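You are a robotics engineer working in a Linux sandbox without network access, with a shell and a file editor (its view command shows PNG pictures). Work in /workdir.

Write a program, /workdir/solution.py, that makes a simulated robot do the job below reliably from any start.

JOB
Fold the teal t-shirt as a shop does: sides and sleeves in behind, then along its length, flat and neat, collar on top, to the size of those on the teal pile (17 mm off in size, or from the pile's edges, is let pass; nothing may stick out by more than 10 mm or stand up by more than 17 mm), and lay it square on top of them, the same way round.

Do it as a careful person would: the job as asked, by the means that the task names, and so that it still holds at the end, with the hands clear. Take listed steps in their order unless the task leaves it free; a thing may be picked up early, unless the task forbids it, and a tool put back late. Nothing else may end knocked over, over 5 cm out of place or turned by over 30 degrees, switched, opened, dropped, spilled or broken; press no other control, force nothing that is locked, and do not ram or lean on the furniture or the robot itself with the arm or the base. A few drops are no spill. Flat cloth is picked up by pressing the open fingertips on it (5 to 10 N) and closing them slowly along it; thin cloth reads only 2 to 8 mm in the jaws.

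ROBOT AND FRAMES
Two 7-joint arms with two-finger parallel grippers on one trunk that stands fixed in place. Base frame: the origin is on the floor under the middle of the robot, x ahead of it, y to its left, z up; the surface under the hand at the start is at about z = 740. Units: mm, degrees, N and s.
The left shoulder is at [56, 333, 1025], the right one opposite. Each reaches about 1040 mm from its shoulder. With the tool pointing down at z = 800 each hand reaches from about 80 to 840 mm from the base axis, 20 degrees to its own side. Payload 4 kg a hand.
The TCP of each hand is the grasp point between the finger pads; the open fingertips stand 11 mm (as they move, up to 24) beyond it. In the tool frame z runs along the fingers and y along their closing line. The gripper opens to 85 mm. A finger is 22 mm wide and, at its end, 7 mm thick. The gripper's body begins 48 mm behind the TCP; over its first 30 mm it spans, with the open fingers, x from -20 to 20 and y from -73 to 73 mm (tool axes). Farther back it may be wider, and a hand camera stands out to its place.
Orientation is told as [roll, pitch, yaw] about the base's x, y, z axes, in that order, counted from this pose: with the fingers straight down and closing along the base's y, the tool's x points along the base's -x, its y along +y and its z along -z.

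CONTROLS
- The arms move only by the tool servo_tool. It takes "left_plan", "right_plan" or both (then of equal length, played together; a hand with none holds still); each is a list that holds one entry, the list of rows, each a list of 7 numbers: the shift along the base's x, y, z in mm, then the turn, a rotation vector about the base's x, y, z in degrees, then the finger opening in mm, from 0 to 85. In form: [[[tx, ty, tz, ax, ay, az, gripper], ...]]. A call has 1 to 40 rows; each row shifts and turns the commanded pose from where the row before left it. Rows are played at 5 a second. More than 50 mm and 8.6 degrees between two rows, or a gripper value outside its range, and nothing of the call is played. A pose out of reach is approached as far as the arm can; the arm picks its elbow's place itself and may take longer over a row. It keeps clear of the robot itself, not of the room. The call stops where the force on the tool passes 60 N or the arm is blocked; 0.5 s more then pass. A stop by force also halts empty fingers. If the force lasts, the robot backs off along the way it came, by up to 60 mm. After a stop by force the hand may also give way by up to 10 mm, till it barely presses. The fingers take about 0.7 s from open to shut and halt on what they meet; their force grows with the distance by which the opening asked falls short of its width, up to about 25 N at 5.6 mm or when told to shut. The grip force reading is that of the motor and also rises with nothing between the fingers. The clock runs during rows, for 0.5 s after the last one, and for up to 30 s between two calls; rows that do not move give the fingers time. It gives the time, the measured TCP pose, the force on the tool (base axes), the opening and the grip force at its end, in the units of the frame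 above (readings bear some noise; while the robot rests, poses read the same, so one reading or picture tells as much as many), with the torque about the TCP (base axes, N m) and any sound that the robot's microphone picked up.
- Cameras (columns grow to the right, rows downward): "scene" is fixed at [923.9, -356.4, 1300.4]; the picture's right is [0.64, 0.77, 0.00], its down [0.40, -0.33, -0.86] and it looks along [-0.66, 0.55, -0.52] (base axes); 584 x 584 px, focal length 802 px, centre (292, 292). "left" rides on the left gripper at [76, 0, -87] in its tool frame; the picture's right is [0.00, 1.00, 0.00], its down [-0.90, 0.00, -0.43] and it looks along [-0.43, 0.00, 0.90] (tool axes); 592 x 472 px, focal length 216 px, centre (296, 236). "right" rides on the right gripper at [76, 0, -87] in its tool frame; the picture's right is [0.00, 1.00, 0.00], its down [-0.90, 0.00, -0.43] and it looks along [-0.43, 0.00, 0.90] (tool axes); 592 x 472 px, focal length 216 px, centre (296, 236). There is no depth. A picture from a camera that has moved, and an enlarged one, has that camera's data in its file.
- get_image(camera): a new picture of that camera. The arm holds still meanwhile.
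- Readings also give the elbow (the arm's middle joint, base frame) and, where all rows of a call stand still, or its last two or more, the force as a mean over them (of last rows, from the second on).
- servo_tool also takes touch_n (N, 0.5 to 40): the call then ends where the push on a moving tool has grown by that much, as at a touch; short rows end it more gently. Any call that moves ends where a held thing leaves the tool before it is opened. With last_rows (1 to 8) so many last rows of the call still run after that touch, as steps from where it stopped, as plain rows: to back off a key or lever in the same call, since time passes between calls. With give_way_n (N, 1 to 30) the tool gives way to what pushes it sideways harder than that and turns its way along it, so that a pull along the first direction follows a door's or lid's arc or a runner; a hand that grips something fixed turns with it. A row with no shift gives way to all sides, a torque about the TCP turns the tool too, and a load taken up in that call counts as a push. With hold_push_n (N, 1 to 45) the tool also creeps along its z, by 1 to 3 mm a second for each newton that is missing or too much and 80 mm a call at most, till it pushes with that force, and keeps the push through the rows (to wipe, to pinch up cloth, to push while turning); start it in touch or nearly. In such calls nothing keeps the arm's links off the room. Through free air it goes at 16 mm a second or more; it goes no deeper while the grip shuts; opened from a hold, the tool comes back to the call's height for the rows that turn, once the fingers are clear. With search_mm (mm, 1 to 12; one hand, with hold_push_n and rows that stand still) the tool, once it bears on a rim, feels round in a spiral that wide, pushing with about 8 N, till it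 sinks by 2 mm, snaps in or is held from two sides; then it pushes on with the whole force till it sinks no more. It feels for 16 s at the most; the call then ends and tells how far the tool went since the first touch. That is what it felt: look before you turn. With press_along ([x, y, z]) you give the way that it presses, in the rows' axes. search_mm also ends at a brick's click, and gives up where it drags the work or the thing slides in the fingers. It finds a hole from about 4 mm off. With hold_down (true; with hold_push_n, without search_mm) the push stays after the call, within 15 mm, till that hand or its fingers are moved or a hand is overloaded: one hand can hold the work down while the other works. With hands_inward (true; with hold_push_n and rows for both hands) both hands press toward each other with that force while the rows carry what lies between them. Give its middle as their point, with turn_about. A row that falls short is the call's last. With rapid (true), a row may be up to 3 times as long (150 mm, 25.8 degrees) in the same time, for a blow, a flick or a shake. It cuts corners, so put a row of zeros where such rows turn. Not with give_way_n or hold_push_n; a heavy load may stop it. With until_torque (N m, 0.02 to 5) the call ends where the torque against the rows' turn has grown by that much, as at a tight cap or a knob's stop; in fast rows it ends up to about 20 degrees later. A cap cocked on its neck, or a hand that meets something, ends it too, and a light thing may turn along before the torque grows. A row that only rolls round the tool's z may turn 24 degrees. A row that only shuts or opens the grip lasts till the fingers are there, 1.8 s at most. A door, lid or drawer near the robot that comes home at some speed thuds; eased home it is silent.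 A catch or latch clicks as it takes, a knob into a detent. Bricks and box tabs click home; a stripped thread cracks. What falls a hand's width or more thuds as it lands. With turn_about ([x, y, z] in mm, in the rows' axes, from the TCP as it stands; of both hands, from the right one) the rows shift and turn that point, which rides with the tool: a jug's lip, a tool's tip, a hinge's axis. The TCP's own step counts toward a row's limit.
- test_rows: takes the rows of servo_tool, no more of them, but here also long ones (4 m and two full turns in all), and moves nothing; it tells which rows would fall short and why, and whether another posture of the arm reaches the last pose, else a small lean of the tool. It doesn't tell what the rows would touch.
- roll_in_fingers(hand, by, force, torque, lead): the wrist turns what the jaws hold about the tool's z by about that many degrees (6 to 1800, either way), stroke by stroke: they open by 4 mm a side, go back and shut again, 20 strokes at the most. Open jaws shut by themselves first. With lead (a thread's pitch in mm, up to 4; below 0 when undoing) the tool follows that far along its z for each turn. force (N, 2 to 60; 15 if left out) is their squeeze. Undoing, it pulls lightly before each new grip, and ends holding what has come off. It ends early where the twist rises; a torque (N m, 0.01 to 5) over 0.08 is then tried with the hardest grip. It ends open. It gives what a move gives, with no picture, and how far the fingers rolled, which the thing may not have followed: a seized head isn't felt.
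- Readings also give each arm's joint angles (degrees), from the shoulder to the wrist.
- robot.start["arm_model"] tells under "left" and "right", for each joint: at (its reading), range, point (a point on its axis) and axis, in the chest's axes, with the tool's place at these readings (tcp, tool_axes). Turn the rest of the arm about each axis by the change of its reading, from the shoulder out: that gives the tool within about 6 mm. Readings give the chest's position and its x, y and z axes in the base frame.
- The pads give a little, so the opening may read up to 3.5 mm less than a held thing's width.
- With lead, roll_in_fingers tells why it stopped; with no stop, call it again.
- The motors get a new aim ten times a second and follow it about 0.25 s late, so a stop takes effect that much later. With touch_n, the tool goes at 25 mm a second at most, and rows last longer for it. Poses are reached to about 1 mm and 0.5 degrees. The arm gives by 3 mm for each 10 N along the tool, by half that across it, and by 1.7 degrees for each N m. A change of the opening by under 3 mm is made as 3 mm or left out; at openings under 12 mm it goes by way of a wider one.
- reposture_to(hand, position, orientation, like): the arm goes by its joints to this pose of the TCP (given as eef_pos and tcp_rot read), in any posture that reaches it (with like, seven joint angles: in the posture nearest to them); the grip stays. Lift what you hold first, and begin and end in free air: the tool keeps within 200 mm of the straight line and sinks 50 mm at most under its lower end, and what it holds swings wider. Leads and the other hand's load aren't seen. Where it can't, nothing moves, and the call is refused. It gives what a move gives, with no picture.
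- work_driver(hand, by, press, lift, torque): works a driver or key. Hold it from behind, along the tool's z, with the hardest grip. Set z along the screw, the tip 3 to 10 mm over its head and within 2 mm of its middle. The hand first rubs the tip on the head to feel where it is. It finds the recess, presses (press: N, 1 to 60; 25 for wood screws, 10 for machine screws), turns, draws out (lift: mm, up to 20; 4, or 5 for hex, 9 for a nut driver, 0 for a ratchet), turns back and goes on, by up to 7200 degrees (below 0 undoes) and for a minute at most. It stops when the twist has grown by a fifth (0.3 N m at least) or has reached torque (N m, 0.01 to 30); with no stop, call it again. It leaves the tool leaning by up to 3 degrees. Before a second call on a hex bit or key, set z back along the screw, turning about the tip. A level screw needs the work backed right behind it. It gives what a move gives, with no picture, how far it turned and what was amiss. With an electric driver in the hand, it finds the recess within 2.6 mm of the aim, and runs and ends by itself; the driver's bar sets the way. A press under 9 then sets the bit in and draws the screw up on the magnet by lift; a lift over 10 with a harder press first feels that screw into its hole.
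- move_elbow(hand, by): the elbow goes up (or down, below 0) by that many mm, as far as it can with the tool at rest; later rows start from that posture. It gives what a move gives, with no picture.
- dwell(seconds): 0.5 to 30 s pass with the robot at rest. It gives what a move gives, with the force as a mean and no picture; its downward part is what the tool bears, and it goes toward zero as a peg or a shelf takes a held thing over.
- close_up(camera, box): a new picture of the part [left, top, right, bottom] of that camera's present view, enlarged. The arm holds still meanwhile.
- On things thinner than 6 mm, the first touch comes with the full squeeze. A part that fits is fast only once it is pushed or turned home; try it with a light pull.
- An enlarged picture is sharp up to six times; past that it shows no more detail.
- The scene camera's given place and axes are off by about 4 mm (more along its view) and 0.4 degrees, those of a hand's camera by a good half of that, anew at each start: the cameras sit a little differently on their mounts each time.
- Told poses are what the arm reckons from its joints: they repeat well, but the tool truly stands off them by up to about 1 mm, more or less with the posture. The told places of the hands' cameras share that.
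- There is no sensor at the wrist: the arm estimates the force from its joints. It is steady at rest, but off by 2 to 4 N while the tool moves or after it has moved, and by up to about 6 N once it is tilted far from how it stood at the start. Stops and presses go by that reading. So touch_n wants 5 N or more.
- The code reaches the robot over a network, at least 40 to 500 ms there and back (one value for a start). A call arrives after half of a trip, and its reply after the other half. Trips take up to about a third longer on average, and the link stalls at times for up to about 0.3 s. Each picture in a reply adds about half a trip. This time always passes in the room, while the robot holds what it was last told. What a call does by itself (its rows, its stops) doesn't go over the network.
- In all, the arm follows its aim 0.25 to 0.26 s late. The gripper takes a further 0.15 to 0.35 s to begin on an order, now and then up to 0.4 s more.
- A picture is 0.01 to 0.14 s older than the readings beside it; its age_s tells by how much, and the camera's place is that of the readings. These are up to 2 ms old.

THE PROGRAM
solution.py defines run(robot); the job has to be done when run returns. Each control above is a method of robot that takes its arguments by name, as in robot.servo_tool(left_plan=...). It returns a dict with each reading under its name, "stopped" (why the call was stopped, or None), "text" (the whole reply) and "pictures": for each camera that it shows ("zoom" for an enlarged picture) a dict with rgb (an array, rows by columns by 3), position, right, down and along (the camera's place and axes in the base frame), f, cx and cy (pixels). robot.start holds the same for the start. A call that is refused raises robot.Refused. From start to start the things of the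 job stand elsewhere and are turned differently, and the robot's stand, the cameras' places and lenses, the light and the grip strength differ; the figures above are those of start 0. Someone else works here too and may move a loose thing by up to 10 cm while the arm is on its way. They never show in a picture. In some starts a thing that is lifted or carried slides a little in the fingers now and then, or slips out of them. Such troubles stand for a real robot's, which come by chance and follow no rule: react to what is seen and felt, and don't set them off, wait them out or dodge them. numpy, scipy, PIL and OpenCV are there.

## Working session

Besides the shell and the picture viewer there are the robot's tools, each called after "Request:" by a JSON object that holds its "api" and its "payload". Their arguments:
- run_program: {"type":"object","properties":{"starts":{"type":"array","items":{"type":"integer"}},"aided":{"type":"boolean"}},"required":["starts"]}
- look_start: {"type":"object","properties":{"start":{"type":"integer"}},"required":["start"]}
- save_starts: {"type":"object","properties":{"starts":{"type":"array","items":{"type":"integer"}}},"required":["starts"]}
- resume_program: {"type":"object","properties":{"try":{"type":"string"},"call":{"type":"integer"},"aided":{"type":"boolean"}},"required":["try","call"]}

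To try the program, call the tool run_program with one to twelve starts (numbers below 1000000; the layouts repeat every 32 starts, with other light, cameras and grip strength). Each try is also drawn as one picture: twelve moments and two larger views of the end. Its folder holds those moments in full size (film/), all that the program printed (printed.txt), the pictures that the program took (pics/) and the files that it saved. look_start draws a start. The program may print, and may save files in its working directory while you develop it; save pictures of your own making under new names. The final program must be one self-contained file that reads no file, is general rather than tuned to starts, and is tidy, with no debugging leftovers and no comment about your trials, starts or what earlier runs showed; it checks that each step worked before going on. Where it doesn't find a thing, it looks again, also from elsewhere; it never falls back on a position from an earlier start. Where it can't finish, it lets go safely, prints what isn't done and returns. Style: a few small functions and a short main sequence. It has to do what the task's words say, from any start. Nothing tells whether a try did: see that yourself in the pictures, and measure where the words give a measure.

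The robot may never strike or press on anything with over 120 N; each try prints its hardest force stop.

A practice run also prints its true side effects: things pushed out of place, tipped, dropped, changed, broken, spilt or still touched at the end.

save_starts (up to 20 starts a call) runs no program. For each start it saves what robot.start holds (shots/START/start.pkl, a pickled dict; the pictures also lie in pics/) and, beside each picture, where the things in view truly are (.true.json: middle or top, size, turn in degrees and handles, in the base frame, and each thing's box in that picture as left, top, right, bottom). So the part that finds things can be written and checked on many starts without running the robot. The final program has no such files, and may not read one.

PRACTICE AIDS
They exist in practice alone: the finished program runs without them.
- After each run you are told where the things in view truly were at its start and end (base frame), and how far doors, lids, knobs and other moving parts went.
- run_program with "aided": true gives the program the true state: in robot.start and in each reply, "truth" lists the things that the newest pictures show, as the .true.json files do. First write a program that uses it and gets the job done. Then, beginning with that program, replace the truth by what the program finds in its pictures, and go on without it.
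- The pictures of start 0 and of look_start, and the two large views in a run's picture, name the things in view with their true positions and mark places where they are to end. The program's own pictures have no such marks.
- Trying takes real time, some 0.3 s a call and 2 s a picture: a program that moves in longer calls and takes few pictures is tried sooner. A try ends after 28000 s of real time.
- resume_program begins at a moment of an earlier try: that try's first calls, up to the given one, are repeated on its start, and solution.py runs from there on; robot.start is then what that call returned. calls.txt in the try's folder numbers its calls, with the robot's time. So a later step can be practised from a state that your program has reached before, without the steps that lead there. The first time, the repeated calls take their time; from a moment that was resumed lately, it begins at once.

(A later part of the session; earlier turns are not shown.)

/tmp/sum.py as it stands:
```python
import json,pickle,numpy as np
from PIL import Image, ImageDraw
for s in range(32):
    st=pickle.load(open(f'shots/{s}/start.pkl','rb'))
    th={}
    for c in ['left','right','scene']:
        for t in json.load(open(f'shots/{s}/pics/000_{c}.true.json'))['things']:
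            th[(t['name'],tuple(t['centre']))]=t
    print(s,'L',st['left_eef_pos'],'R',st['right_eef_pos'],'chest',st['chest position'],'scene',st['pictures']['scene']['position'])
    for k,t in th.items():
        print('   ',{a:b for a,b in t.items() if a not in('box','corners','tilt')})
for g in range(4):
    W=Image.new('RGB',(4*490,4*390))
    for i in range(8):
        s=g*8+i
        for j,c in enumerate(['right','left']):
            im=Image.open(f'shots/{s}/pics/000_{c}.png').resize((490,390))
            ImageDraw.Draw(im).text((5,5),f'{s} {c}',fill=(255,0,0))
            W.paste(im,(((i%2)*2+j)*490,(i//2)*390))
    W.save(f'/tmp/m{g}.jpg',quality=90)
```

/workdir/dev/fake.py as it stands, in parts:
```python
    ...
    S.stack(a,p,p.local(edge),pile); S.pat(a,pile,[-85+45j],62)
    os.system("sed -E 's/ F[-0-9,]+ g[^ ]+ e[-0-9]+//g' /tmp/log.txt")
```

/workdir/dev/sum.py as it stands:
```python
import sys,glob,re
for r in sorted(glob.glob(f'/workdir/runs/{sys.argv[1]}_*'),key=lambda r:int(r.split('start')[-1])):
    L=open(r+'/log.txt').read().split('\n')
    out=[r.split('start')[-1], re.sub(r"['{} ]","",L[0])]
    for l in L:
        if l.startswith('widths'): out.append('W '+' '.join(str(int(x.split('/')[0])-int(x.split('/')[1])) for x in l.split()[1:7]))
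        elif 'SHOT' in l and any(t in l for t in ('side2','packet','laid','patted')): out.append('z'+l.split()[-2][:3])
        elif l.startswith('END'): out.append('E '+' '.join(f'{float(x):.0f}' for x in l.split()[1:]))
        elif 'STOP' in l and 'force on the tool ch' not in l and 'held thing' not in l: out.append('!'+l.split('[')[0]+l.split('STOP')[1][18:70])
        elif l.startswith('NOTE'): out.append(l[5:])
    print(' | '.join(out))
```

Request:
{"api": "run_program", "payload": {"starts": [0,2,4,7,9,13,15,19,22,25,26,28], "aided": true}}

```text
start 0: the program ran to its end; ended at 263 s after 119 calls; force stops 0; side effects: none; picture: runs/025_start0/film.png
truly, at the start (base frame, mm): teal t-shirt middle [637.0, 127.0, 764.0], its own corners (two of the hem, then the upper outer ends) [[630.0, 157.0, 741.0], [618.0, 135.0, 741.0], [659.0, 77.0, 741.0], [557.0, 145.0, 747.0]], the middle of its top edge [698.0, 126.0, 750.0], 23% lying open; folded teal t-shirt middle [614.0, -264.0, 792.0], turned -116.0 degrees; folded teal t-shirt middle [619.0, -258.0, 771.0], turned -115.0 degrees; folded teal t-shirt middle [611.0, -261.0, 750.0], turned -118.0 degrees
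truly, at the end (base frame, mm): teal t-shirt middle [609.0, -257.0, 814.0], its own corners (two of the hem, then the upper outer ends) [[710.0, -258.0, 811.0], [660.0, -320.0, 810.0], [640.0, -224.0, 819.0], [601.0, -226.0, 807.0]], the middle of its top edge [708.0, -306.0, 812.0], 28% lying open; folded teal t-shirt middle [615.0, -264.0, 792.0], turned -116.0 degrees; folded teal t-shirt middle [619.0, -258.0, 771.0], turned -115.0 degrees; folded teal t-shirt middle [611.0, -261.0, 750.0], turned -118.0 degrees

start 2: the program ran to its end; ended at 259 s after 119 calls; force stops 0; side effects: none; picture: runs/025_start2/film.png
truly, at the start (base frame, mm): teal t-shirt middle [536.0, 100.0, 764.0], its own corners (two of the hem, then the upper outer ends) [[535.0, 131.0, 741.0], [519.0, 111.0, 741.0], [550.0, 48.0, 741.0], [460.0, 131.0, 747.0]], the middle of its top edge [596.0, 89.0, 750.0], 23% lying open; folded teal t-shirt middle [489.0, -298.0, 792.0], turned -80.0 degrees; folded teal t-shirt middle [495.0, -287.0, 771.0], turned -79.0 degrees; folded teal t-shirt middle [491.0, -294.0, 750.0], turned -81.0 degrees
truly, at the end (base frame, mm): teal t-shirt middle [477.0, -302.0, 815.0], its own corners (two of the hem, then the upper outer ends) [[550.0, -264.0, 809.0], [577.0, -353.0, 805.0], [440.0, -288.0, 811.0], [453.0, -207.0, 804.0]], the middle of its top edge [598.0, -309.0, 804.0], 30% lying open; folded teal t-shirt middle [490.0, -298.0, 792.0], turned -80.0 degrees; folded teal t-shirt middle [495.0, -287.0, 771.0], turned -79.0 degrees; folded teal t-shirt middle [491.0, -294.0, 750.0], turned -81.0 degrees

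start 4: the program ran to its end; ended at 261 s after 122 calls; force stops 0; side effects: none; picture: runs/025_start4/film.png
truly, at the start (base frame, mm): teal t-shirt middle [407.0, 77.0, 764.0], its own corners (two of the hem, then the upper outer ends) [[395.0, 106.0, 741.0], [386.0, 82.0, 741.0], [436.0, 32.0, 741.0], [324.0, 82.0, 747.0]], the middle of its top edge [467.0, 86.0, 750.0], 24% lying open; folded teal t-shirt middle [464.0, -221.0, 792.0], turned -67.0 degrees; folded teal t-shirt middle [467.0, -219.0, 771.0], turned -65.0 degrees; folded teal t-shirt middle [465.0, -224.0, 750.0], turned -68.0 degrees
truly, at the end (base frame, mm): teal t-shirt middle [392.0, -200.0, 796.0], its own corners (two of the hem, then the upper outer ends) [[293.0, -14.0, 743.0], [454.0, -79.0, 751.0], [443.0, -222.0, 817.0], [295.0, -121.0, 772.0]], the middle of its top edge [466.0, -261.0, 818.0], 34% lying open; folded teal t-shirt middle [465.0, -221.0, 792.0], turned -67.0 degrees; folded teal t-shirt middle [467.0, -219.0, 771.0], turned -65.0 degrees; folded teal t-shirt middle [465.0, -224.0, 750.0], turned -68.0 degrees

start 7: the program ran to its end; ended at 275 s after 117 calls; force stops 0; side effects: none; picture: runs/025_start7/film.png
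truly, at the start (base frame, mm): teal t-shirt middle [618.0, 137.0, 764.0], its own corners (two of the hem, then the upper outer ends) [[610.0, 167.0, 741.0], [598.0, 145.0, 741.0], [641.0, 89.0, 741.0], [536.0, 152.0, 747.0]], the middle of its top edge [678.0, 138.0, 750.0], 23% lying open; folded teal t-shirt middle [566.0, -316.0, 792.0], turned -106.0 degrees; folded teal t-shirt middle [571.0, -317.0, 771.0], turned -105.0 degrees; folded teal t-shirt middle [564.0, -319.0, 750.0], turned -108.0 degrees
truly, at the end (base frame, mm): teal t-shirt middle [560.0, -315.0, 814.0], its own corners (two of the hem, then the upper outer ends) [[654.0, -314.0, 812.0], [616.0, -371.0, 809.0], [607.0, -282.0, 825.0], [554.0, -269.0, 812.0]], the middle of its top edge [663.0, -347.0, 804.0], 27% lying open; folded teal t-shirt middle [568.0, -316.0, 792.0], turned -106.0 degrees; folded teal t-shirt middle [573.0, -316.0, 771.0], turned -105.0 degrees; folded teal t-shirt middle [565.0, -319.0, 750.0], turned -108.0 degrees

start 9: the program ran to its end; ended at 245 s after 117 calls; force stops 0; side effects: none; picture: runs/025_start9/film.png
truly, at the start (base frame, mm): teal t-shirt middle [480.0, 50.0, 764.0], its own corners (two of the hem, then the upper outer ends) [[476.0, 80.0, 741.0], [462.0, 59.0, 741.0], [499.0, -1.0, 741.0], [401.0, 73.0, 747.0]], the middle of its top edge [541.0, 44.0, 750.0], 23% lying open; folded teal t-shirt middle [544.0, -399.0, 792.0], turned -85.0 degrees; folded teal t-shirt middle [551.0, -389.0, 771.0], turned -83.0 degrees; folded teal t-shirt middle [547.0, -398.0, 750.0], turned -86.0 degrees
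truly, at the end (base frame, mm): teal t-shirt middle [533.0, -394.0, 814.0], its own corners (two of the hem, then the upper outer ends) [[606.0, -367.0, 811.0], [616.0, -422.0, 810.0], [546.0, -349.0, 825.0], [511.0, -358.0, 820.0]], the middle of its top edge [650.0, -390.0, 807.0], 30% lying open; folded teal t-shirt middle [545.0, -399.0, 792.0], turned -85.0 degrees; folded teal t-shirt middle [552.0, -389.0, 771.0], turned -83.0 degrees; folded teal t-shirt middle [547.0, -398.0, 750.0], turned -86.0 degrees

start 13: the program ran to its end; ended at 289 s after 129 calls; force stops 0; side effects: none; picture: runs/025_start13/film.png
truly, at the start (base frame, mm): teal t-shirt middle [537.0, -34.0, 764.0], its own corners (two of the hem, then the upper outer ends) [[531.0, -4.0, 741.0], [518.0, -26.0, 741.0], [559.0, -84.0, 741.0], [457.0, -15.0, 747.0]], the middle of its top edge [598.0, -36.0, 750.0], 23% lying open; folded teal t-shirt middle [498.0, -289.0, 792.0], turned -89.0 degrees; folded teal t-shirt middle [505.0, -283.0, 771.0], turned -88.0 degrees; folded teal t-shirt middle [498.0, -291.0, 750.0], turned -91.0 degrees
truly, at the end (base frame, mm): teal t-shirt middle [363.0, -206.0, 767.0], its own corners (two of the hem, then the upper outer ends) [[440.0, -123.0, 751.0], [452.0, -122.0, 741.0], [429.0, -253.0, 809.0], [364.0, -95.0, 774.0]], the middle of its top edge [403.0, -280.0, 810.0], 24% lying open; folded teal t-shirt middle [503.0, -293.0, 792.0], turned -87.0 degrees; folded teal t-shirt middle [508.0, -284.0, 771.0], turned -87.0 degrees; folded teal t-shirt middle [500.0, -292.0, 750.0], turned -90.0 degrees

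start 15: the program ran to its end; ended at 291 s after 124 calls; force stops 0; side effects: none; picture: runs/025_start15/film.png
truly, at the start (base frame, mm): teal t-shirt middle [556.0, 79.0, 764.0], its own corners (two of the hem, then the upper outer ends) [[561.0, 109.0, 741.0], [541.0, 93.0, 741.0], [557.0, 24.0, 741.0], [488.0, 126.0, 747.0]], the middle of its top edge [611.0, 54.0, 750.0], 23% lying open; folded teal t-shirt middle [575.0, -151.0, 792.0], turned -104.0 degrees; folded teal t-shirt middle [581.0, -153.0, 771.0], turned -103.0 degrees; folded teal t-shirt middle [574.0, -156.0, 750.0], turned -106.0 degrees
truly, at the end (base frame, mm): teal t-shirt middle [566.0, -151.0, 815.0], its own corners (two of the hem, then the upper outer ends) [[659.0, -148.0, 811.0], [633.0, -205.0, 812.0], [592.0, -94.0, 816.0], [574.0, -142.0, 809.0]], the middle of its top edge [681.0, -180.0, 804.0], 27% lying open; folded teal t-shirt middle [576.0, -151.0, 792.0], turned -104.0 degrees; folded teal t-shirt middle [581.0, -153.0, 771.0], turned -103.0 degrees; folded teal t-shirt middle [574.0, -156.0, 750.0], turned -106.0 degrees

start 19: the program ran to its end; ended at 135 s after 54 calls; force stops 0; side effects: party tee is still touched; picture: runs/025_start19/film.png
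truly, at the start (base frame, mm): teal t-shirt middle [655.0, 86.0, 764.0], its own corners (two of the hem, then the upper outer ends) [[660.0, 116.0, 741.0], [640.0, 100.0, 741.0], [656.0, 31.0, 741.0], [588.0, 133.0, 747.0]], the middle of its top edge [710.0, 61.0, 750.0], 23% lying open; folded teal t-shirt middle [683.0, -206.0, 792.0], turned -77.0 degrees; folded teal t-shirt middle [689.0, -196.0, 771.0], turned -76.0 degrees; folded teal t-shirt middle [685.0, -203.0, 750.0], turned -79.0 degrees
truly, at the end (base frame, mm): teal t-shirt middle [652.0, 234.0, 745.0], its own corners (two of the hem, then the upper outer ends) [[853.0, 381.0, 747.0], [868.0, 95.0, 742.0], [569.0, 30.0, 741.0], [594.0, 427.0, 742.0]], the middle of its top edge [455.0, 238.0, 742.0], 91% lying open; folded teal t-shirt middle [689.0, -196.0, 771.0], turned -76.0 degrees; folded teal t-shirt middle [685.0, -203.0, 750.0], turned -79.0 degrees; folded teal t-shirt middle [683.0, -206.0, 792.0], turned -77.0 degrees
EXC Trouble('the fingers did not catch the cloth')

start 22: the program ran to its end; ended at 277 s after 115 calls; force stops 0; side effects: none; picture: runs/025_start22/film.png
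truly, at the start (base frame, mm): teal t-shirt middle [482.0, -40.0, 764.0], its own corners (two of the hem, then the upper outer ends) [[470.0, -11.0, 741.0], [461.0, -35.0, 741.0], [511.0, -85.0, 741.0], [399.0, -35.0, 747.0]], the middle of its top edge [542.0, -32.0, 750.0], 23% lying open; folded teal t-shirt middle [618.0, -333.0, 792.0], turned -94.0 degrees; folded teal t-shirt middle [624.0, -331.0, 771.0], turned -93.0 degrees; folded teal t-shirt middle [618.0, -338.0, 750.0], turned -96.0 degrees
truly, at the end (base frame, mm): teal t-shirt middle [552.0, -303.0, 789.0], its own corners (two of the hem, then the upper outer ends) [[470.0, -199.0, 757.0], [504.0, -222.0, 756.0], [575.0, -426.0, 804.0], [587.0, -276.0, 803.0]], the middle of its top edge [718.0, -343.0, 804.0], 41% lying open; folded teal t-shirt middle [621.0, -332.0, 792.0], turned -94.0 degrees; folded teal t-shirt middle [626.0, -331.0, 771.0], turned -93.0 degrees; folded teal t-shirt middle [620.0, -339.0, 750.0], turned -96.0 degrees

start 25: the program ran to its end; ended at 261 s after 118 calls; force stops 0; side effects: none; picture: runs/025_start25/film.png
truly, at the start (base frame, mm): teal t-shirt middle [492.0, 0.0, 764.0], its own corners (two of the hem, then the upper outer ends) [[482.0, 29.0, 741.0], [472.0, 5.0, 741.0], [521.0, -46.0, 741.0], [410.0, 6.0, 747.0]], the middle of its top edge [553.0, 8.0, 750.0], 23% lying open; folded teal t-shirt middle [574.0, -372.0, 792.0], turned -114.0 degrees; folded teal t-shirt middle [579.0, -367.0, 771.0], turned -113.0 degrees; folded teal t-shirt middle [571.0, -369.0, 750.0], turned -116.0 degrees
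truly, at the end (base frame, mm): teal t-shirt middle [575.0, -371.0, 815.0], its own corners (two of the hem, then the upper outer ends) [[663.0, -395.0, 819.0], [626.0, -441.0, 810.0], [590.0, -372.0, 830.0], [559.0, -373.0, 820.0]], the middle of its top edge [673.0, -399.0, 804.0], 27% lying open; folded teal t-shirt middle [574.0, -372.0, 792.0], turned -114.0 degrees; folded teal t-shirt middle [579.0, -367.0, 771.0], turned -113.0 degrees; folded teal t-shirt middle [571.0, -369.0, 750.0], turned -116.0 degrees

start 26: the program ran to its end; ended at 271 s after 123 calls; force stops 0; side effects: none; picture: runs/025_start26/film.png
truly, at the start (base frame, mm): teal t-shirt middle [626.0, 41.0, 764.0], its own corners (two of the hem, then the upper outer ends) [[629.0, 71.0, 741.0], [610.0, 54.0, 741.0], [631.0, -13.0, 741.0], [555.0, 83.0, 747.0]], the middle of its top edge [683.0, 20.0, 750.0], 24% lying open; folded teal t-shirt middle [719.0, -265.0, 792.0], turned -67.0 degrees; folded teal t-shirt middle [722.0, -262.0, 771.0], turned -66.0 degrees; folded teal t-shirt middle [720.0, -268.0, 750.0], turned -69.0 degrees
truly, at the end (base frame, mm): teal t-shirt middle [706.0, -291.0, 812.0], its own corners (two of the hem, then the upper outer ends) [[671.0, -248.0, 804.0], [776.0, -291.0, 804.0], [673.0, -287.0, 822.0], [679.0, -223.0, 810.0]], the middle of its top edge [832.0, -237.0, 805.0], 34% lying open; folded teal t-shirt middle [719.0, -265.0, 792.0], turned -67.0 degrees; folded teal t-shirt middle [722.0, -262.0, 771.0], turned -66.0 degrees; folded teal t-shirt middle [720.0, -268.0, 750.0], turned -69.0 degrees

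start 28: the program ran to its end; ended at 148 s after 54 calls; force stops 0; side effects: party tee is still touched; picture: runs/025_start28/film.png
truly, at the start (base frame, mm): teal t-shirt middle [559.0, 70.0, 764.0], its own corners (two of the hem, then the upper outer ends) [[546.0, 97.0, 741.0], [539.0, 73.0, 741.0], [592.0, 26.0, 741.0], [477.0, 69.0, 747.0]], the middle of its top edge [618.0, 82.0, 750.0], 23% lying open; folded teal t-shirt middle [609.0, -181.0, 792.0], turned -123.0 degrees; folded teal t-shirt middle [614.0, -176.0, 771.0], turned -122.0 degrees; folded teal t-shirt middle [606.0, -179.0, 750.0], turned -125.0 degrees
truly, at the end (base frame, mm): teal t-shirt middle [596.0, 259.0, 745.0], its own corners (two of the hem, then the upper outer ends) [[808.0, 434.0, 742.0], [778.0, 182.0, 753.0], [531.0, 67.0, 741.0], [522.0, 457.0, 741.0]], the middle of its top edge [400.0, 249.0, 742.0], 90% lying open; folded teal t-shirt middle [614.0, -176.0, 771.0], turned -122.0 degrees; folded teal t-shirt middle [606.0, -179.0, 750.0], turned -125.0 degrees; folded teal t-shirt middle [609.0, -181.0, 792.0], turned -123.0 degrees
EXC Trouble('the fingers did not catch the cloth')
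```

```bash
cd /workdir; python3 dev/sum.py 025; python3 dev/y.py 025 side2,packet,patted 230
```

```text
0 | sw:0,ds:0,cuff:30,H:55,bite2:42,sweep:0.6,ease:3,lz:22,wipe2:0 | z770 | W 179 177 172 174 176 172 | z783 | P 226x 176 180 182 | half 63.8 | z847 | L -112..111 91/93 100/91 102/89 pile+2-3 | z834 | P -114..111 91/88 99/89 104/88 pile+3-2
2 | sw:15,ds:15,cuff:30,H:70,bite2:42,sweep:0.3,ease:8,lz:22,wipe2:0 | z780 | W 175 171 171 175 176 174 | z786 | P 228x 182 189 180 | half 62.3 | z849 | L -115..114 101/98 102/99 97/92 pile+1-4 | z833 | P -115..118 98/99 102/102 100/96 pile+2-4
4 | sw:0,ds:15,cuff:38,H:85,bite2:42,sweep:0,ease:3,lz:22,wipe2:12 | z775 | W 251 273 280 254 255 245 | z779 | P 229x 260 281 273 | half 125.1 | z870 | L -123..100 192/95 177/80 104/79 pile+0-4 | z852 | P -123..99 193/108 175/80 109/78 pile+1-4
7 | sw:15,ds:0,cuff:38,H:55,bite2:46,sweep:0,ease:8,lz:16,wipe2:0 | z785 | W 175 171 166 169 171 166 | z789 | P 219x 170 171 171 | half 61.8 | z845 | L -105..117 88/91 90/90 96/86 pile-2-1 | z839 | P -110..113 82/91 88/93 96/93 pile+0-1
9 | sw:0,ds:0,cuff:38,H:70,bite2:46,sweep:0.3,ease:3,lz:16,wipe2:12 | z776 | W 172 171 168 173 178 174 | z780 | P 228x 176 179 179 | half 65.4 | z848 | L -114..117 96/92 100/95 102/92 pile+0-1 | z837 | P -119..118 99/86 102/92 108/92 pile+0-1
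13 | sw:15,ds:15,cuff:38,H:85,bite2:42,sweep:0.6,ease:8,lz:22,wipe2:12 | !61(right hand): the arm was blocked (hand on  | !62 (right hand): the arm was blocked (hand on | !70 (left hand): the arm was blocked (arm near left han | redo stopped in row 12 (left hand): the arm was blocked (arm near | z781 | W 178 182 183 188 191 189 | z777 | P 234x 191 216 192 | half 67.7 | z849 | L -189..102 193/78 86/81 90/81 pile-1-3 | z819 | P -189..102 199/77 88/81 91/80 pile+4-7
15 | sw:0,ds:15,cuff:30,H:55,bite2:46,sweep:0.3,ease:8,lz:22,wipe2:12 | z777 | W 152 155 160 169 178 166 | z780 | P 224x 171 177 168 | half 51.8 | z843 | L -111..115 85/95 83/95 86/84 pile+2+1 | z833 | P -112..115 84/94 84/100 86/85 pile+3+1
19 | sw:15,ds:0,cuff:30,H:70,bite2:42,sweep:0,ease:3,lz:22,wipe2:0 | !50(right hand): the arm was blocked; the comm | !52(right hand): the arm was blocked; the comm | !53(left hand): the arm was blocked (arm near 
22 | sw:0,ds:0,cuff:30,H:85,bite2:46,sweep:0.3,ease:8,lz:16,wipe2:0 | z777 | W 177 180 175 176 177 167 | z781 | P 226x 181 187 191 | half 65.2 | z834 | L -203..116 106/81 107/92 100/82 pile+0-1 | z824 | P -206..109 106/89 103/96 96/94 pile+3-0
25 | sw:15,ds:15,cuff:30,H:55,bite2:42,sweep:0.3,ease:3,lz:16,wipe2:12 | z779 | W 160 169 167 169 172 167 | z786 | P 217x 170 170 167 | half 61.9 | z843 | L -104..123 91/87 95/84 96/89 pile-1-1 | z838 | P -104..122 89/87 94/84 96/90 pile-1-1
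26 | sw:0,ds:15,cuff:38,H:70,bite2:42,sweep:0.6,ease:8,lz:28,wipe2:0 | z781 | W 173 179 177 181 181 173 | z786 | P 223x 191 186 179 | half 60.0 | z855 | L -123..116 92/124 100/128 88/95 pile+1+0 | z839 | P -122..128 91/120 100/121 87/98 pile+1+0
28 | sw:15,ds:0,cuff:38,H:85,bite2:46,sweep:0,ease:3,lz:28,wipe2:0 | !54(left hand): the arm was blocked (arm near 
```

View /tmp/o.jpg

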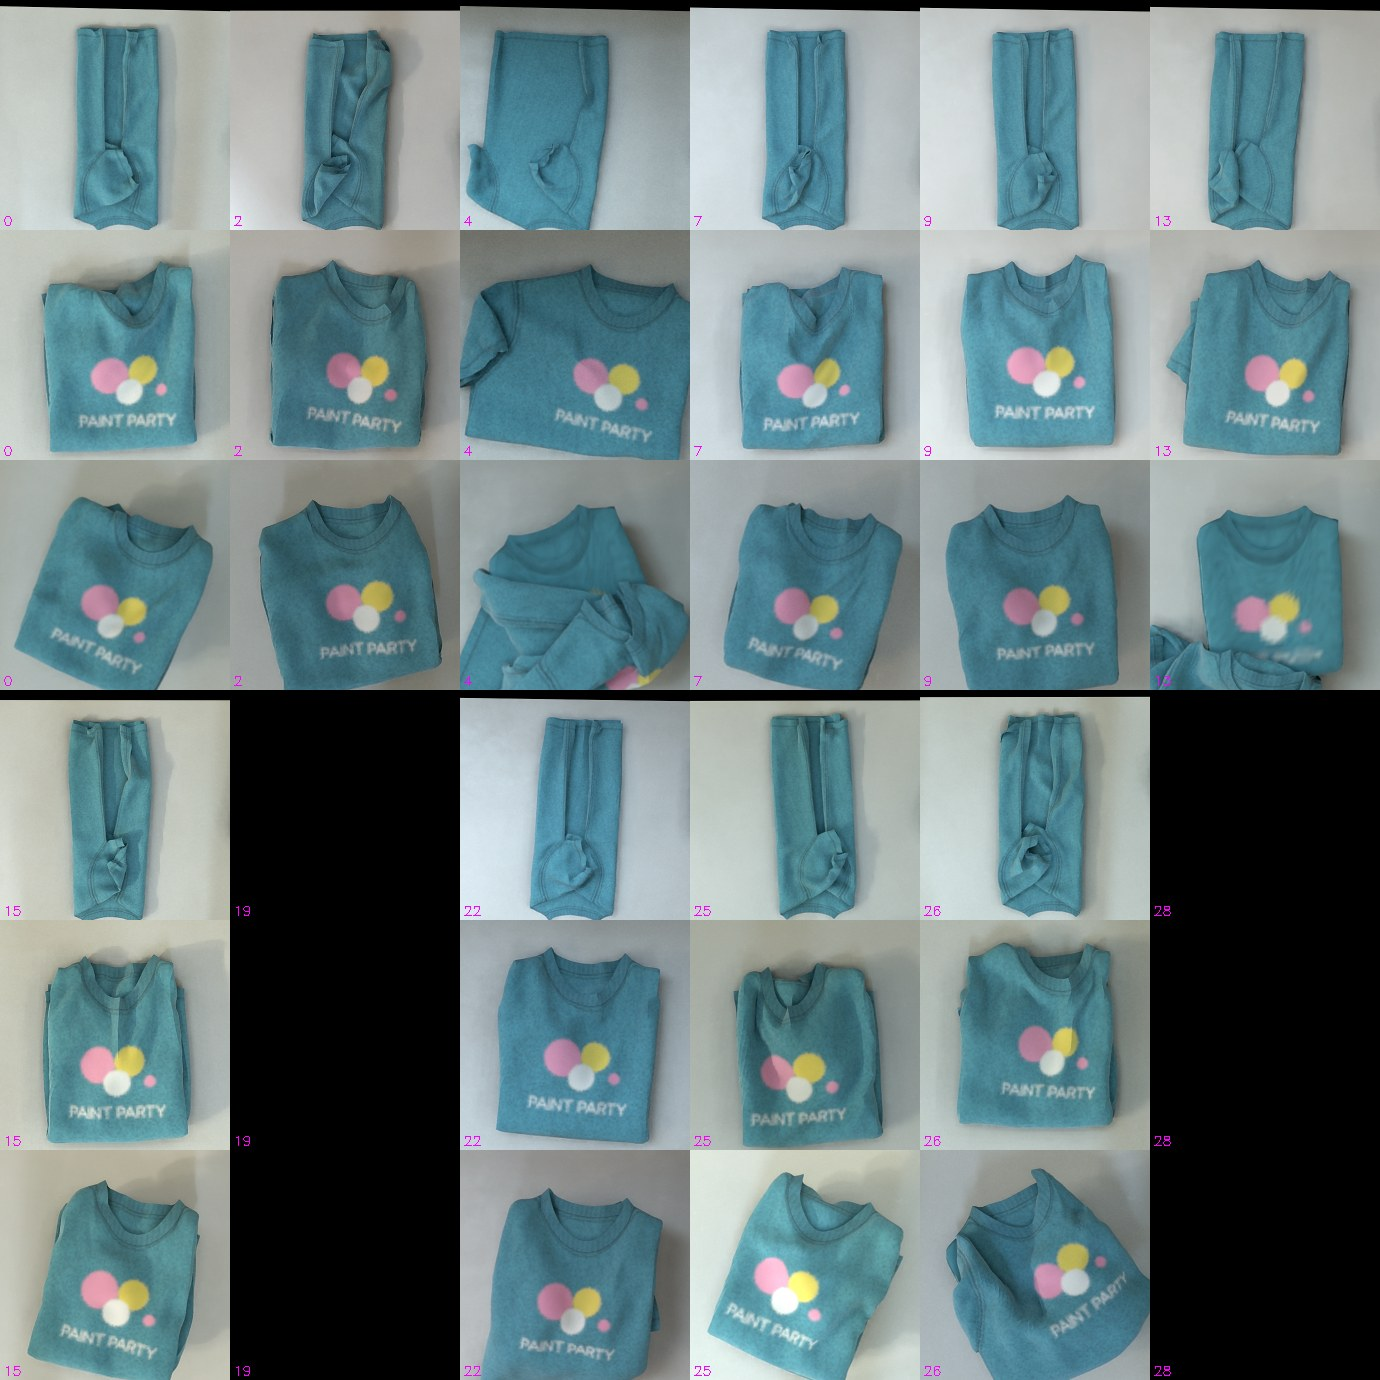

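```bash
cd /workdir; f(){ sed -E 's/\[[0-9|]+\]//; s/ e[-0-9]+//g' runs/025_start$1/log.txt | awk -v a=$2 -v b=$3 '{n=$1+0} (n>=a&&n<=b)||(!($1 ~ /^[0-9]/)&&last>=a&&last<=b){print} $1 ~ /^[0-9]/{last=n}' | cut -c1-${4:-175}; echo; }; f 4 43 62; f 13 53 70; f 19 44 54;  f 28 44 54
```

```text
43 L 428,24,3,-27,t26 F-2,-1,7 g38.0/1 R 721,97,-1,-2,t20 F-2,-2,7 g38.4/1 
44 L 430,24,2,-27,t25 F-0,-0,7 g3.2/31 R 723,98,0,-2,t20 F-2,-2,7 g3.2/32 
45 L 428,24,10,-27,t25 F-1,-1,-2 g3.2/32 R 720,96,3,-2,t20 F0,1,-1 g3.2/32 
46 L 426,-55,13,-27,t25 F0,0,-1 g3.2/32 R 718,17,14,-2,t11 F0,0,-1 g3.2/31 
47 L 449,184,8,-12,t47 F-2,-3,0 g3.2/32 R 721,99,9,-2,t34 F-2,-1,-2 g3.2/32 
48 L 449,198,113,-11,t47 F-3,-3,-2 g34.0/0 R 721,114,121,-2,t34 F0,-0,-1 g34.4/0 
49 L 458,153,429,-1,t9 F-1,-0,-1 g84.8/0 R 400,-333,380,-0,t9 F-0,0,-0 g85.2/0 
  SHOT 51 side1 face False [[742, 298, 750], [729, 116, 757], [450, 210, 763], [434, 381, 741], [317, 175, 742]] 771.0 0.7
right edge 70,-73 370,-97
side 1 409,149 115,194
52 L 635,241,232,-5,t10 F-2,-2,-2 g38.0/0 R 427,80,229,11,t24 F-1,-0,-2 g38.4/0  right hand out of reach, approached as far as the arm can: row 11 (row 11: the arm would meet 
53 L 635,242,191,-5,t10 F-2,-1,1 g38.0/0 R 426,80,184,11,t24 F-1,-0,2 g38.4/0 
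54 L 635,242,181,-5,t10 F-2,1,2 g0.0/25 R 427,80,177,11,t24 F-1,-0,1 g0.0/26 
55 L 635,242,193,-5,t10 F1,-0,-2 g0.0/26 R 427,80,189,11,t24 F-1,-1,-1 g0.0/26 
56 L 728,291,33,-6,t11 F-3,-2,-0 g48.0/0 R 442,351,39,18,t31 F0,-1,-1 g47.6/0  left hand out of reach, approached as far as the arm can: row 8 (row 8: the arm would meet the o
57 L 728,290,-0,-6,t11 F-2,-0,6 g48.0/0 R 443,352,2,18,t31 F-1,-1,6 g48.4/1 
58 L 730,289,1,-6,t12 F-2,-0,7 g3.2/32 R 444,355,2,18,t31 F-1,2,7 g4.4/9 
59 L 729,291,7,-6,t11 F-2,-1,-1 g3.2/32 R 444,352,6,18,t31 F1,-0,-2 g4.4/8 
60 L 728,278,29,-7,t10 F-1,1,-0 g3.2/32 R 444,357,39,18,t26 F1,-1,-1 g4.4/8  right hand out of reach, approached as far as the arm can: row 3 (row 3: the arm would meet the ot
61 L 727,263,74,-7,t10 F-2,-1,-1 g34.0/0 R 442,343,51,18,t26 F1,0,-1 g34.4/0  right hand out of reach, approached as far as the arm can: row 10 (row 10: the arm would meet the
62 L 400,333,380,0,t9 F0,-1,-2 g85.2/0 R 402,-217,320,-1,t9 F-0,1,-1 g85.2/0 
pile 462,-218 24.6 1.4

53 L 452,117,113,-9,t47 F-2,2,1 g34.4/0 R 722,43,118,0,t31 F1,-0,-1 g33.9/0 
54 L 456,65,429,-1,t9 F0,-1,-0 g85.1/0 R 400,-332,380,-0,t9 F1,0,-1 g85.1/0 
  SHOT 56 side1 face False [[736, 223, 748], [733, 18, 760], [436, 138, 770], [400, 304, 748], [312, 71, 742]] 770.0 0.7
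right edge 70,-70 370,-100
side 1 400,155 115,191
57 L 617,149,245,-4,t10 F1,1,-1 g38.4/0 R 425,-9,241,11,t17 F1,0,-2 g38.4/0  right hand out of reach, approached as far as the arm can: row 9 (row 9: the arm would meet the ot
58 L 618,153,194,-3,t10 F-0,0,0 g38.4/0 R 433,-12,198,10,t18 F-0,0,-1 g38.4/0 
59 L 619,154,176,-3,t9 F-0,-0,0 g0.0/27 R 438,-15,185,9,t19 F-1,1,0 g0.0/27 
60 L 618,152,190,-3,t10 F1,1,-0 g0.0/27 R 435,-13,193,9,t19 F0,-0,-0 g0.0/27 
61 L 622,156,189,-3,t10 F1,1,-0 g42.0/0 R 440,-13,195,8,t19 F0,-1,-0 g39.2/0 STOP stopped in row 2 (right hand): the arm was blocked (hand on 
62 L 622,162,134,-3,t9 F1,-1,-1 g48.4/0 R 456,-18,162,6,t21 F1,0,-0 g48.4/0 STOP stopped in row 10 (right hand): the arm was blocked (hand on
63 L 622,163,116,-2,t9 F-0,-1,-1 g0.0/28 R 461,-20,150,5,t21 F1,1,-0 g0.0/30 
64 L 622,162,130,-3,t9 F2,-2,-1 g0.0/28 R 457,-19,158,6,t21 F2,-0,0 g0.0/29 
65 L 725,208,28,-5,t11 F2,1,-0 g58.0/0 R 444,270,29,20,t25 F-1,-0,1 g58.0/0 
66 L 725,208,-0,-5,t11 F-0,2,7 g58.5/2 R 444,271,2,20,t25 F-2,-3,7 g58.5/1 
67 L 727,205,1,-5,t12 F0,0,7 g3.1/37 R 449,271,1,20,t25 F0,-1,8 g3.6/36 
68 L 726,207,6,-5,t11 F1,1,-0 g3.1/37 R 446,271,6,20,t25 F1,0,-2 g3.1/37 
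69 L 720,153,48,-5,t14 F1,-0,-0 g3.1/37 R 443,162,74,11,t37 F-1,1,-2 g3.1/36  left hand out of reach, approached as far as the arm can: row 7 (row 7: the arm would meet the ot
70 L 718,123,92,-5,t15 F1,-1,1 g33.9/0 R 441,133,111,11,t37 F-2,2,-1 g33.9/0 STOP stopped in row 12 (left hand): the arm was blocked (arm near left hand out of reach, approach
NOTE redo stopped in row 12 (left hand): the arm was blocked (arm near

44 L 573,58,130,-21,t23 F-3,2,0 g0.0/22 R 752,0,120,-1,t40 F0,-0,-1 g0.0/21 
45 L 572,59,142,-21,t23 F-2,1,-3 g0.0/22 R 752,0,131,-1,t40 F1,1,-2 g0.0/20 
46 L 571,51,125,-22,t22 F1,1,4 g47.6/0 R 752,4,128,-1,t40 F1,-0,-2 g48.4/0  right hand out of reach, approached as far as the arm can: row 1 (row 1: the arm would meet the oth
47 L 570,52,82,-22,t23 F-1,3,-1 g47.6/0 R 754,3,78,-1,t41 F1,0,-2 g48.0/0 
48 L 571,52,61,-22,t23 F-1,1,-1 g0.0/15 R 755,4,58,-1,t40 F1,-0,-1 g0.0/22 
49 L 572,52,72,-23,t23 F-1,3,-4 g0.0/14 R 755,4,69,-1,t40 F0,-1,-1 g0.0/22 
50 L 570,49,59,-23,t24 F0,0,1 g58.4/0 R 786,26,59,-1,t43 F-0,-0,-2 g58.0/0 STOP stopped in row 3 (right hand): the arm was blocked; the comm
51 L 570,52,7,-22,t24 F-1,-1,-2 g58.4/0 R 787,29,9,-1,t43 F-0,0,-0 g58.0/0 
52 L 575,56,1,-22,t24 F1,-0,3 g4.3/13 R 807,36,11,-2,t46 F0,-1,-4 g0.0/22 STOP stopped in row 1 (right hand): the arm was blocked; the comm
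53 L 574,56,5,-22,t24 F-1,2,1 g4.1/27 R 806,36,14,-2,t46 F-2,2,-2 g0.0/22 STOP stopped in row 1 (left hand): the arm was blocked (arm near 
54 R 854,101,27,-1,t49 F-0,-1,-0 g68.5/0 
Traceback (most recent call last):
  File "solution.py", line 677, in run
    main(robot)
    ~~~~^^^^^^^
  File "solution.py", line 761, in main
    fold_side(arms, shirt, shirt.local(edge), "right", 80)
    ~~~~~~~~~^^^^^^^^^^^^^^^^^^^^^^^^^^^^^^^^^^^^^^^^^^^^^
  File "solution.py", line 512, in fold_side
    pinch(arms, grips, 28, 38)
    ~~~~~^^^^^^^^^^^^^^^^^^^^^
  File "solution.py", line 394, in pinch
    raise Trouble("the fingers did not catch the cloth")
<run_path>.Trouble: the fingers did not catch the cloth


44 L 540,95,121,-18,t22 F0,2,-1 g0.0/25 R 727,56,115,2,t38 F2,-1,-0 g0.0/24 
45 L 540,95,133,-18,t22 F0,2,-2 g0.0/25 R 726,57,126,2,t38 F2,-2,-1 g0.0/24 
46 L 537,86,110,-19,t23 F0,1,-0 g48.4/0 R 725,57,126,2,t38 F3,-1,-2 g48.4/0  right hand out of reach, approached as far as the arm can: row 1 (row 1: the arm would meet the ot
47 L 538,86,60,-19,t23 F0,1,-2 g48.4/0 R 725,57,75,2,t38 F2,-0,-1 g48.4/0 
48 L 539,86,40,-19,t23 F0,1,-1 g0.0/22 R 727,58,54,2,t38 F3,-2,-1 g0.0/26 
49 L 539,86,53,-19,t23 F-1,0,-1 g0.0/23 R 728,58,67,2,t38 F1,-1,-2 g0.0/25 
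50 L 536,79,51,-20,t23 F0,1,-1 g58.0/0 R 740,77,62,3,t40 F3,-2,-0 g58.8/0  right hand out of reach, approached as far as the arm can: row 1 (row 1: the arm would meet the othe
51 L 536,80,2,-20,t23 F-2,0,-1 g58.0/0 R 739,77,12,3,t40 F2,-0,0 g58.8/0 
52 L 538,79,1,-20,t25 F-5,7,10 g4.8/31 R 752,77,-0,2,t42 F5,-0,11 g0.0/22 
53 L 534,81,4,-20,t24 F-6,2,-5 g4.8/31 R 747,75,-0,2,t41 F4,-1,2 g0.0/21 
54 R 762,111,9,3,t42 F-0,-0,-0 g68.0/0 STOP stopped in row 3 (left hand): the arm was blocked (arm near 
Traceback (most recent call last):
  File "solution.py", line 677, in run
    main(robot)
    ~~~~^^^^^^^
  File "solution.py", line 761, in main
    fold_side(arms, shirt, shirt.local(edge), "right", 80)
    ~~~~~~~~~^^^^^^^^^^^^^^^^^^^^^^^^^^^^^^^^^^^^^^^^^^^^^
  File "solution.py", line 512, in fold_side
    pinch(arms, grips, 28, 38)
    ~~~~~^^^^^^^^^^^^^^^^^^^^^
  File "solution.py", line 394, in pinch
    raise Trouble("the fingers did not catch the cloth")
<run_path>.Trouble: the fingers did not catch the cloth
```

```bash
cd /workdir; for s in 0 2 7 9 15 25 22 26; do echo $s $(grep "SHOT.*packet" runs/025_start$s/log.txt | cut -d' ' -f6-11); grep -A9 "^all layers" runs/025_start$s/log.txt | sed -n '3,4p;7,8p' | sed -E 's/\[[0-9|]+\]//; s/ e[-0-9]+//g' | cut -c1-130; done
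```

```text
0 [[823, 147, 751], [817, 76, 749],
76 L 796,187,1,2,t26 F-2,2,6 g57.5/0 R 800,32,-0,2,t28 F-2,0,6 g57.3/0 
77 L 799,169,5,1,t26 F-2,2,7 g6.0/18 R 803,50,4,2,t29 F-1,-2,7 g8.0/7 
80 L 774,176,80,2,t30 F-1,-0,2 g6.0/17 R 777,42,80,2,t30 F-1,1,1 g7.1/5 STOP stopped in row 5 (right hand): the force on the tool 
NOTE half 63.8
2 [[757, 74, 750], [771, -18, 747],
77 L 752,132,-1,-1,t25 F0,2,6 g58.1/1 R 749,-26,-2,-1,t25 F-3,-2,7 g58.1/2 
78 L 754,119,2,-1,t26 F-1,1,7 g5.9/16 R 752,-13,3,-1,t26 F0,0,7 g6.8/19 
81 L 729,123,81,-1,t30 F2,-4,-2 g5.9/16 R 727,-18,80,-1,t30 F-1,4,0 g5.9/17 STOP stopped in row 5 (left hand): the force on the to
NOTE half 62.3
7 [[816, 71, 752], [801, 12, 746],
76 L 785,116,-1,0,t25 F-0,-0,4 g61.2/0 R 788,-26,-1,0,t26 F-2,-1,6 g61.6/1 
77 L 788,110,3,0,t26 F-1,-3,7 g7.6/24 R 790,-19,5,0,t26 F-1,6,7 g5.2/43 
80 L 763,115,81,0,t30 F-2,-5,0 g7.1/22 R 764,-25,81,0,t30 F-1,4,-0 g5.2/42 STOP stopped in row 5 (left hand): the force on the too
NOTE half 61.8
9 [[754, 25, 750], [762, -31, 749],
77 L 742,77,-1,3,t25 F-2,3,7 g61.9/2 R 751,-75,-1,3,t25 F-2,-2,6 g62.3/2 
78 L 746,64,3,3,t26 F1,-0,7 g6.5/18 R 753,-61,4,3,t26 F-0,-0,8 g7.6/14 
81 L 720,68,81,3,t30 F0,-3,-1 g6.1/16 R 728,-69,82,3,t30 F1,3,1 g6.8/12 STOP stopped in row 5 (right hand): the force on the tool 
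NOTE half 65.4
15 [[731, 251, 751], [725, 183, 752],
80 L 707,295,-1,1,t26 F-0,-0,6 g61.5/1 R 710,155,-1,1,t26 F-1,-1,5 g61.5/0 
81 L 711,281,4,1,t26 F0,-1,7 g7.1/22 R 713,169,5,1,t26 F-1,1,8 g6.3/28 
84 L 684,283,79,1,t30 F0,-5,-0 g6.7/20 R 685,163,80,1,t30 F0,4,0 g6.1/27 STOP stopped in row 5 (left hand): the force on the tool 
NOTE half 51.8
25 [[744, 15, 757], [733, -39, 748],
77 L 704,61,-0,3,t25 F1,2,1 g56.8/1 R 713,-81,-1,4,t25 F-2,-2,5 g57.6/0 
78 L 707,49,3,3,t26 F0,1,8 g7.2/14 R 714,-68,3,4,t26 F-2,0,7 g6.8/18 
81 L 682,55,80,4,t30 F4,-2,0 g6.4/12 R 690,-75,80,4,t30 F-2,1,2 g6.4/17 STOP stopped in row 5 (right hand): the force on the tool 
NOTE half 61.9
22 [[762, 28, 751], [766, -27, 749],
76 L 756,82,1,-4,t26 F-1,-0,1 g60.8/0 R 745,-78,1,-4,t25 F-2,0,3 g61.1/0 
77 L 759,71,4,-5,t26 F-2,-2,6 g6.4/10 R 748,-67,4,-4,t26 F-3,0,7 g6.4/13 
80 L 733,76,79,-4,t30 F-2,-4,1 g4.8/33 R 723,-70,81,-4,t30 F-3,4,1 g5.1/32 STOP stopped in row 5 (right hand): the force on the to
NOTE half 65.2
26 [[866, 129, 749], [864, 40, 753],
80 L 853,171,-3,0,t28 F-1,2,5 g58.4/2 R 852,13,-0,-0,t33 F-1,1,7 g57.7/1 
81 L 856,152,2,0,t29 F-2,2,6 g6.6/5 R 855,31,4,-0,t34 F1,-2,7 g8.0/6 
84 L 829,160,80,-0,t30 F1,-2,-2 g3.5/29 R 830,24,80,-0,t35 F2,1,-0 g7.3/4 STOP stopped in row 6 (right hand): the force on the too
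NOTE half 60.0
```

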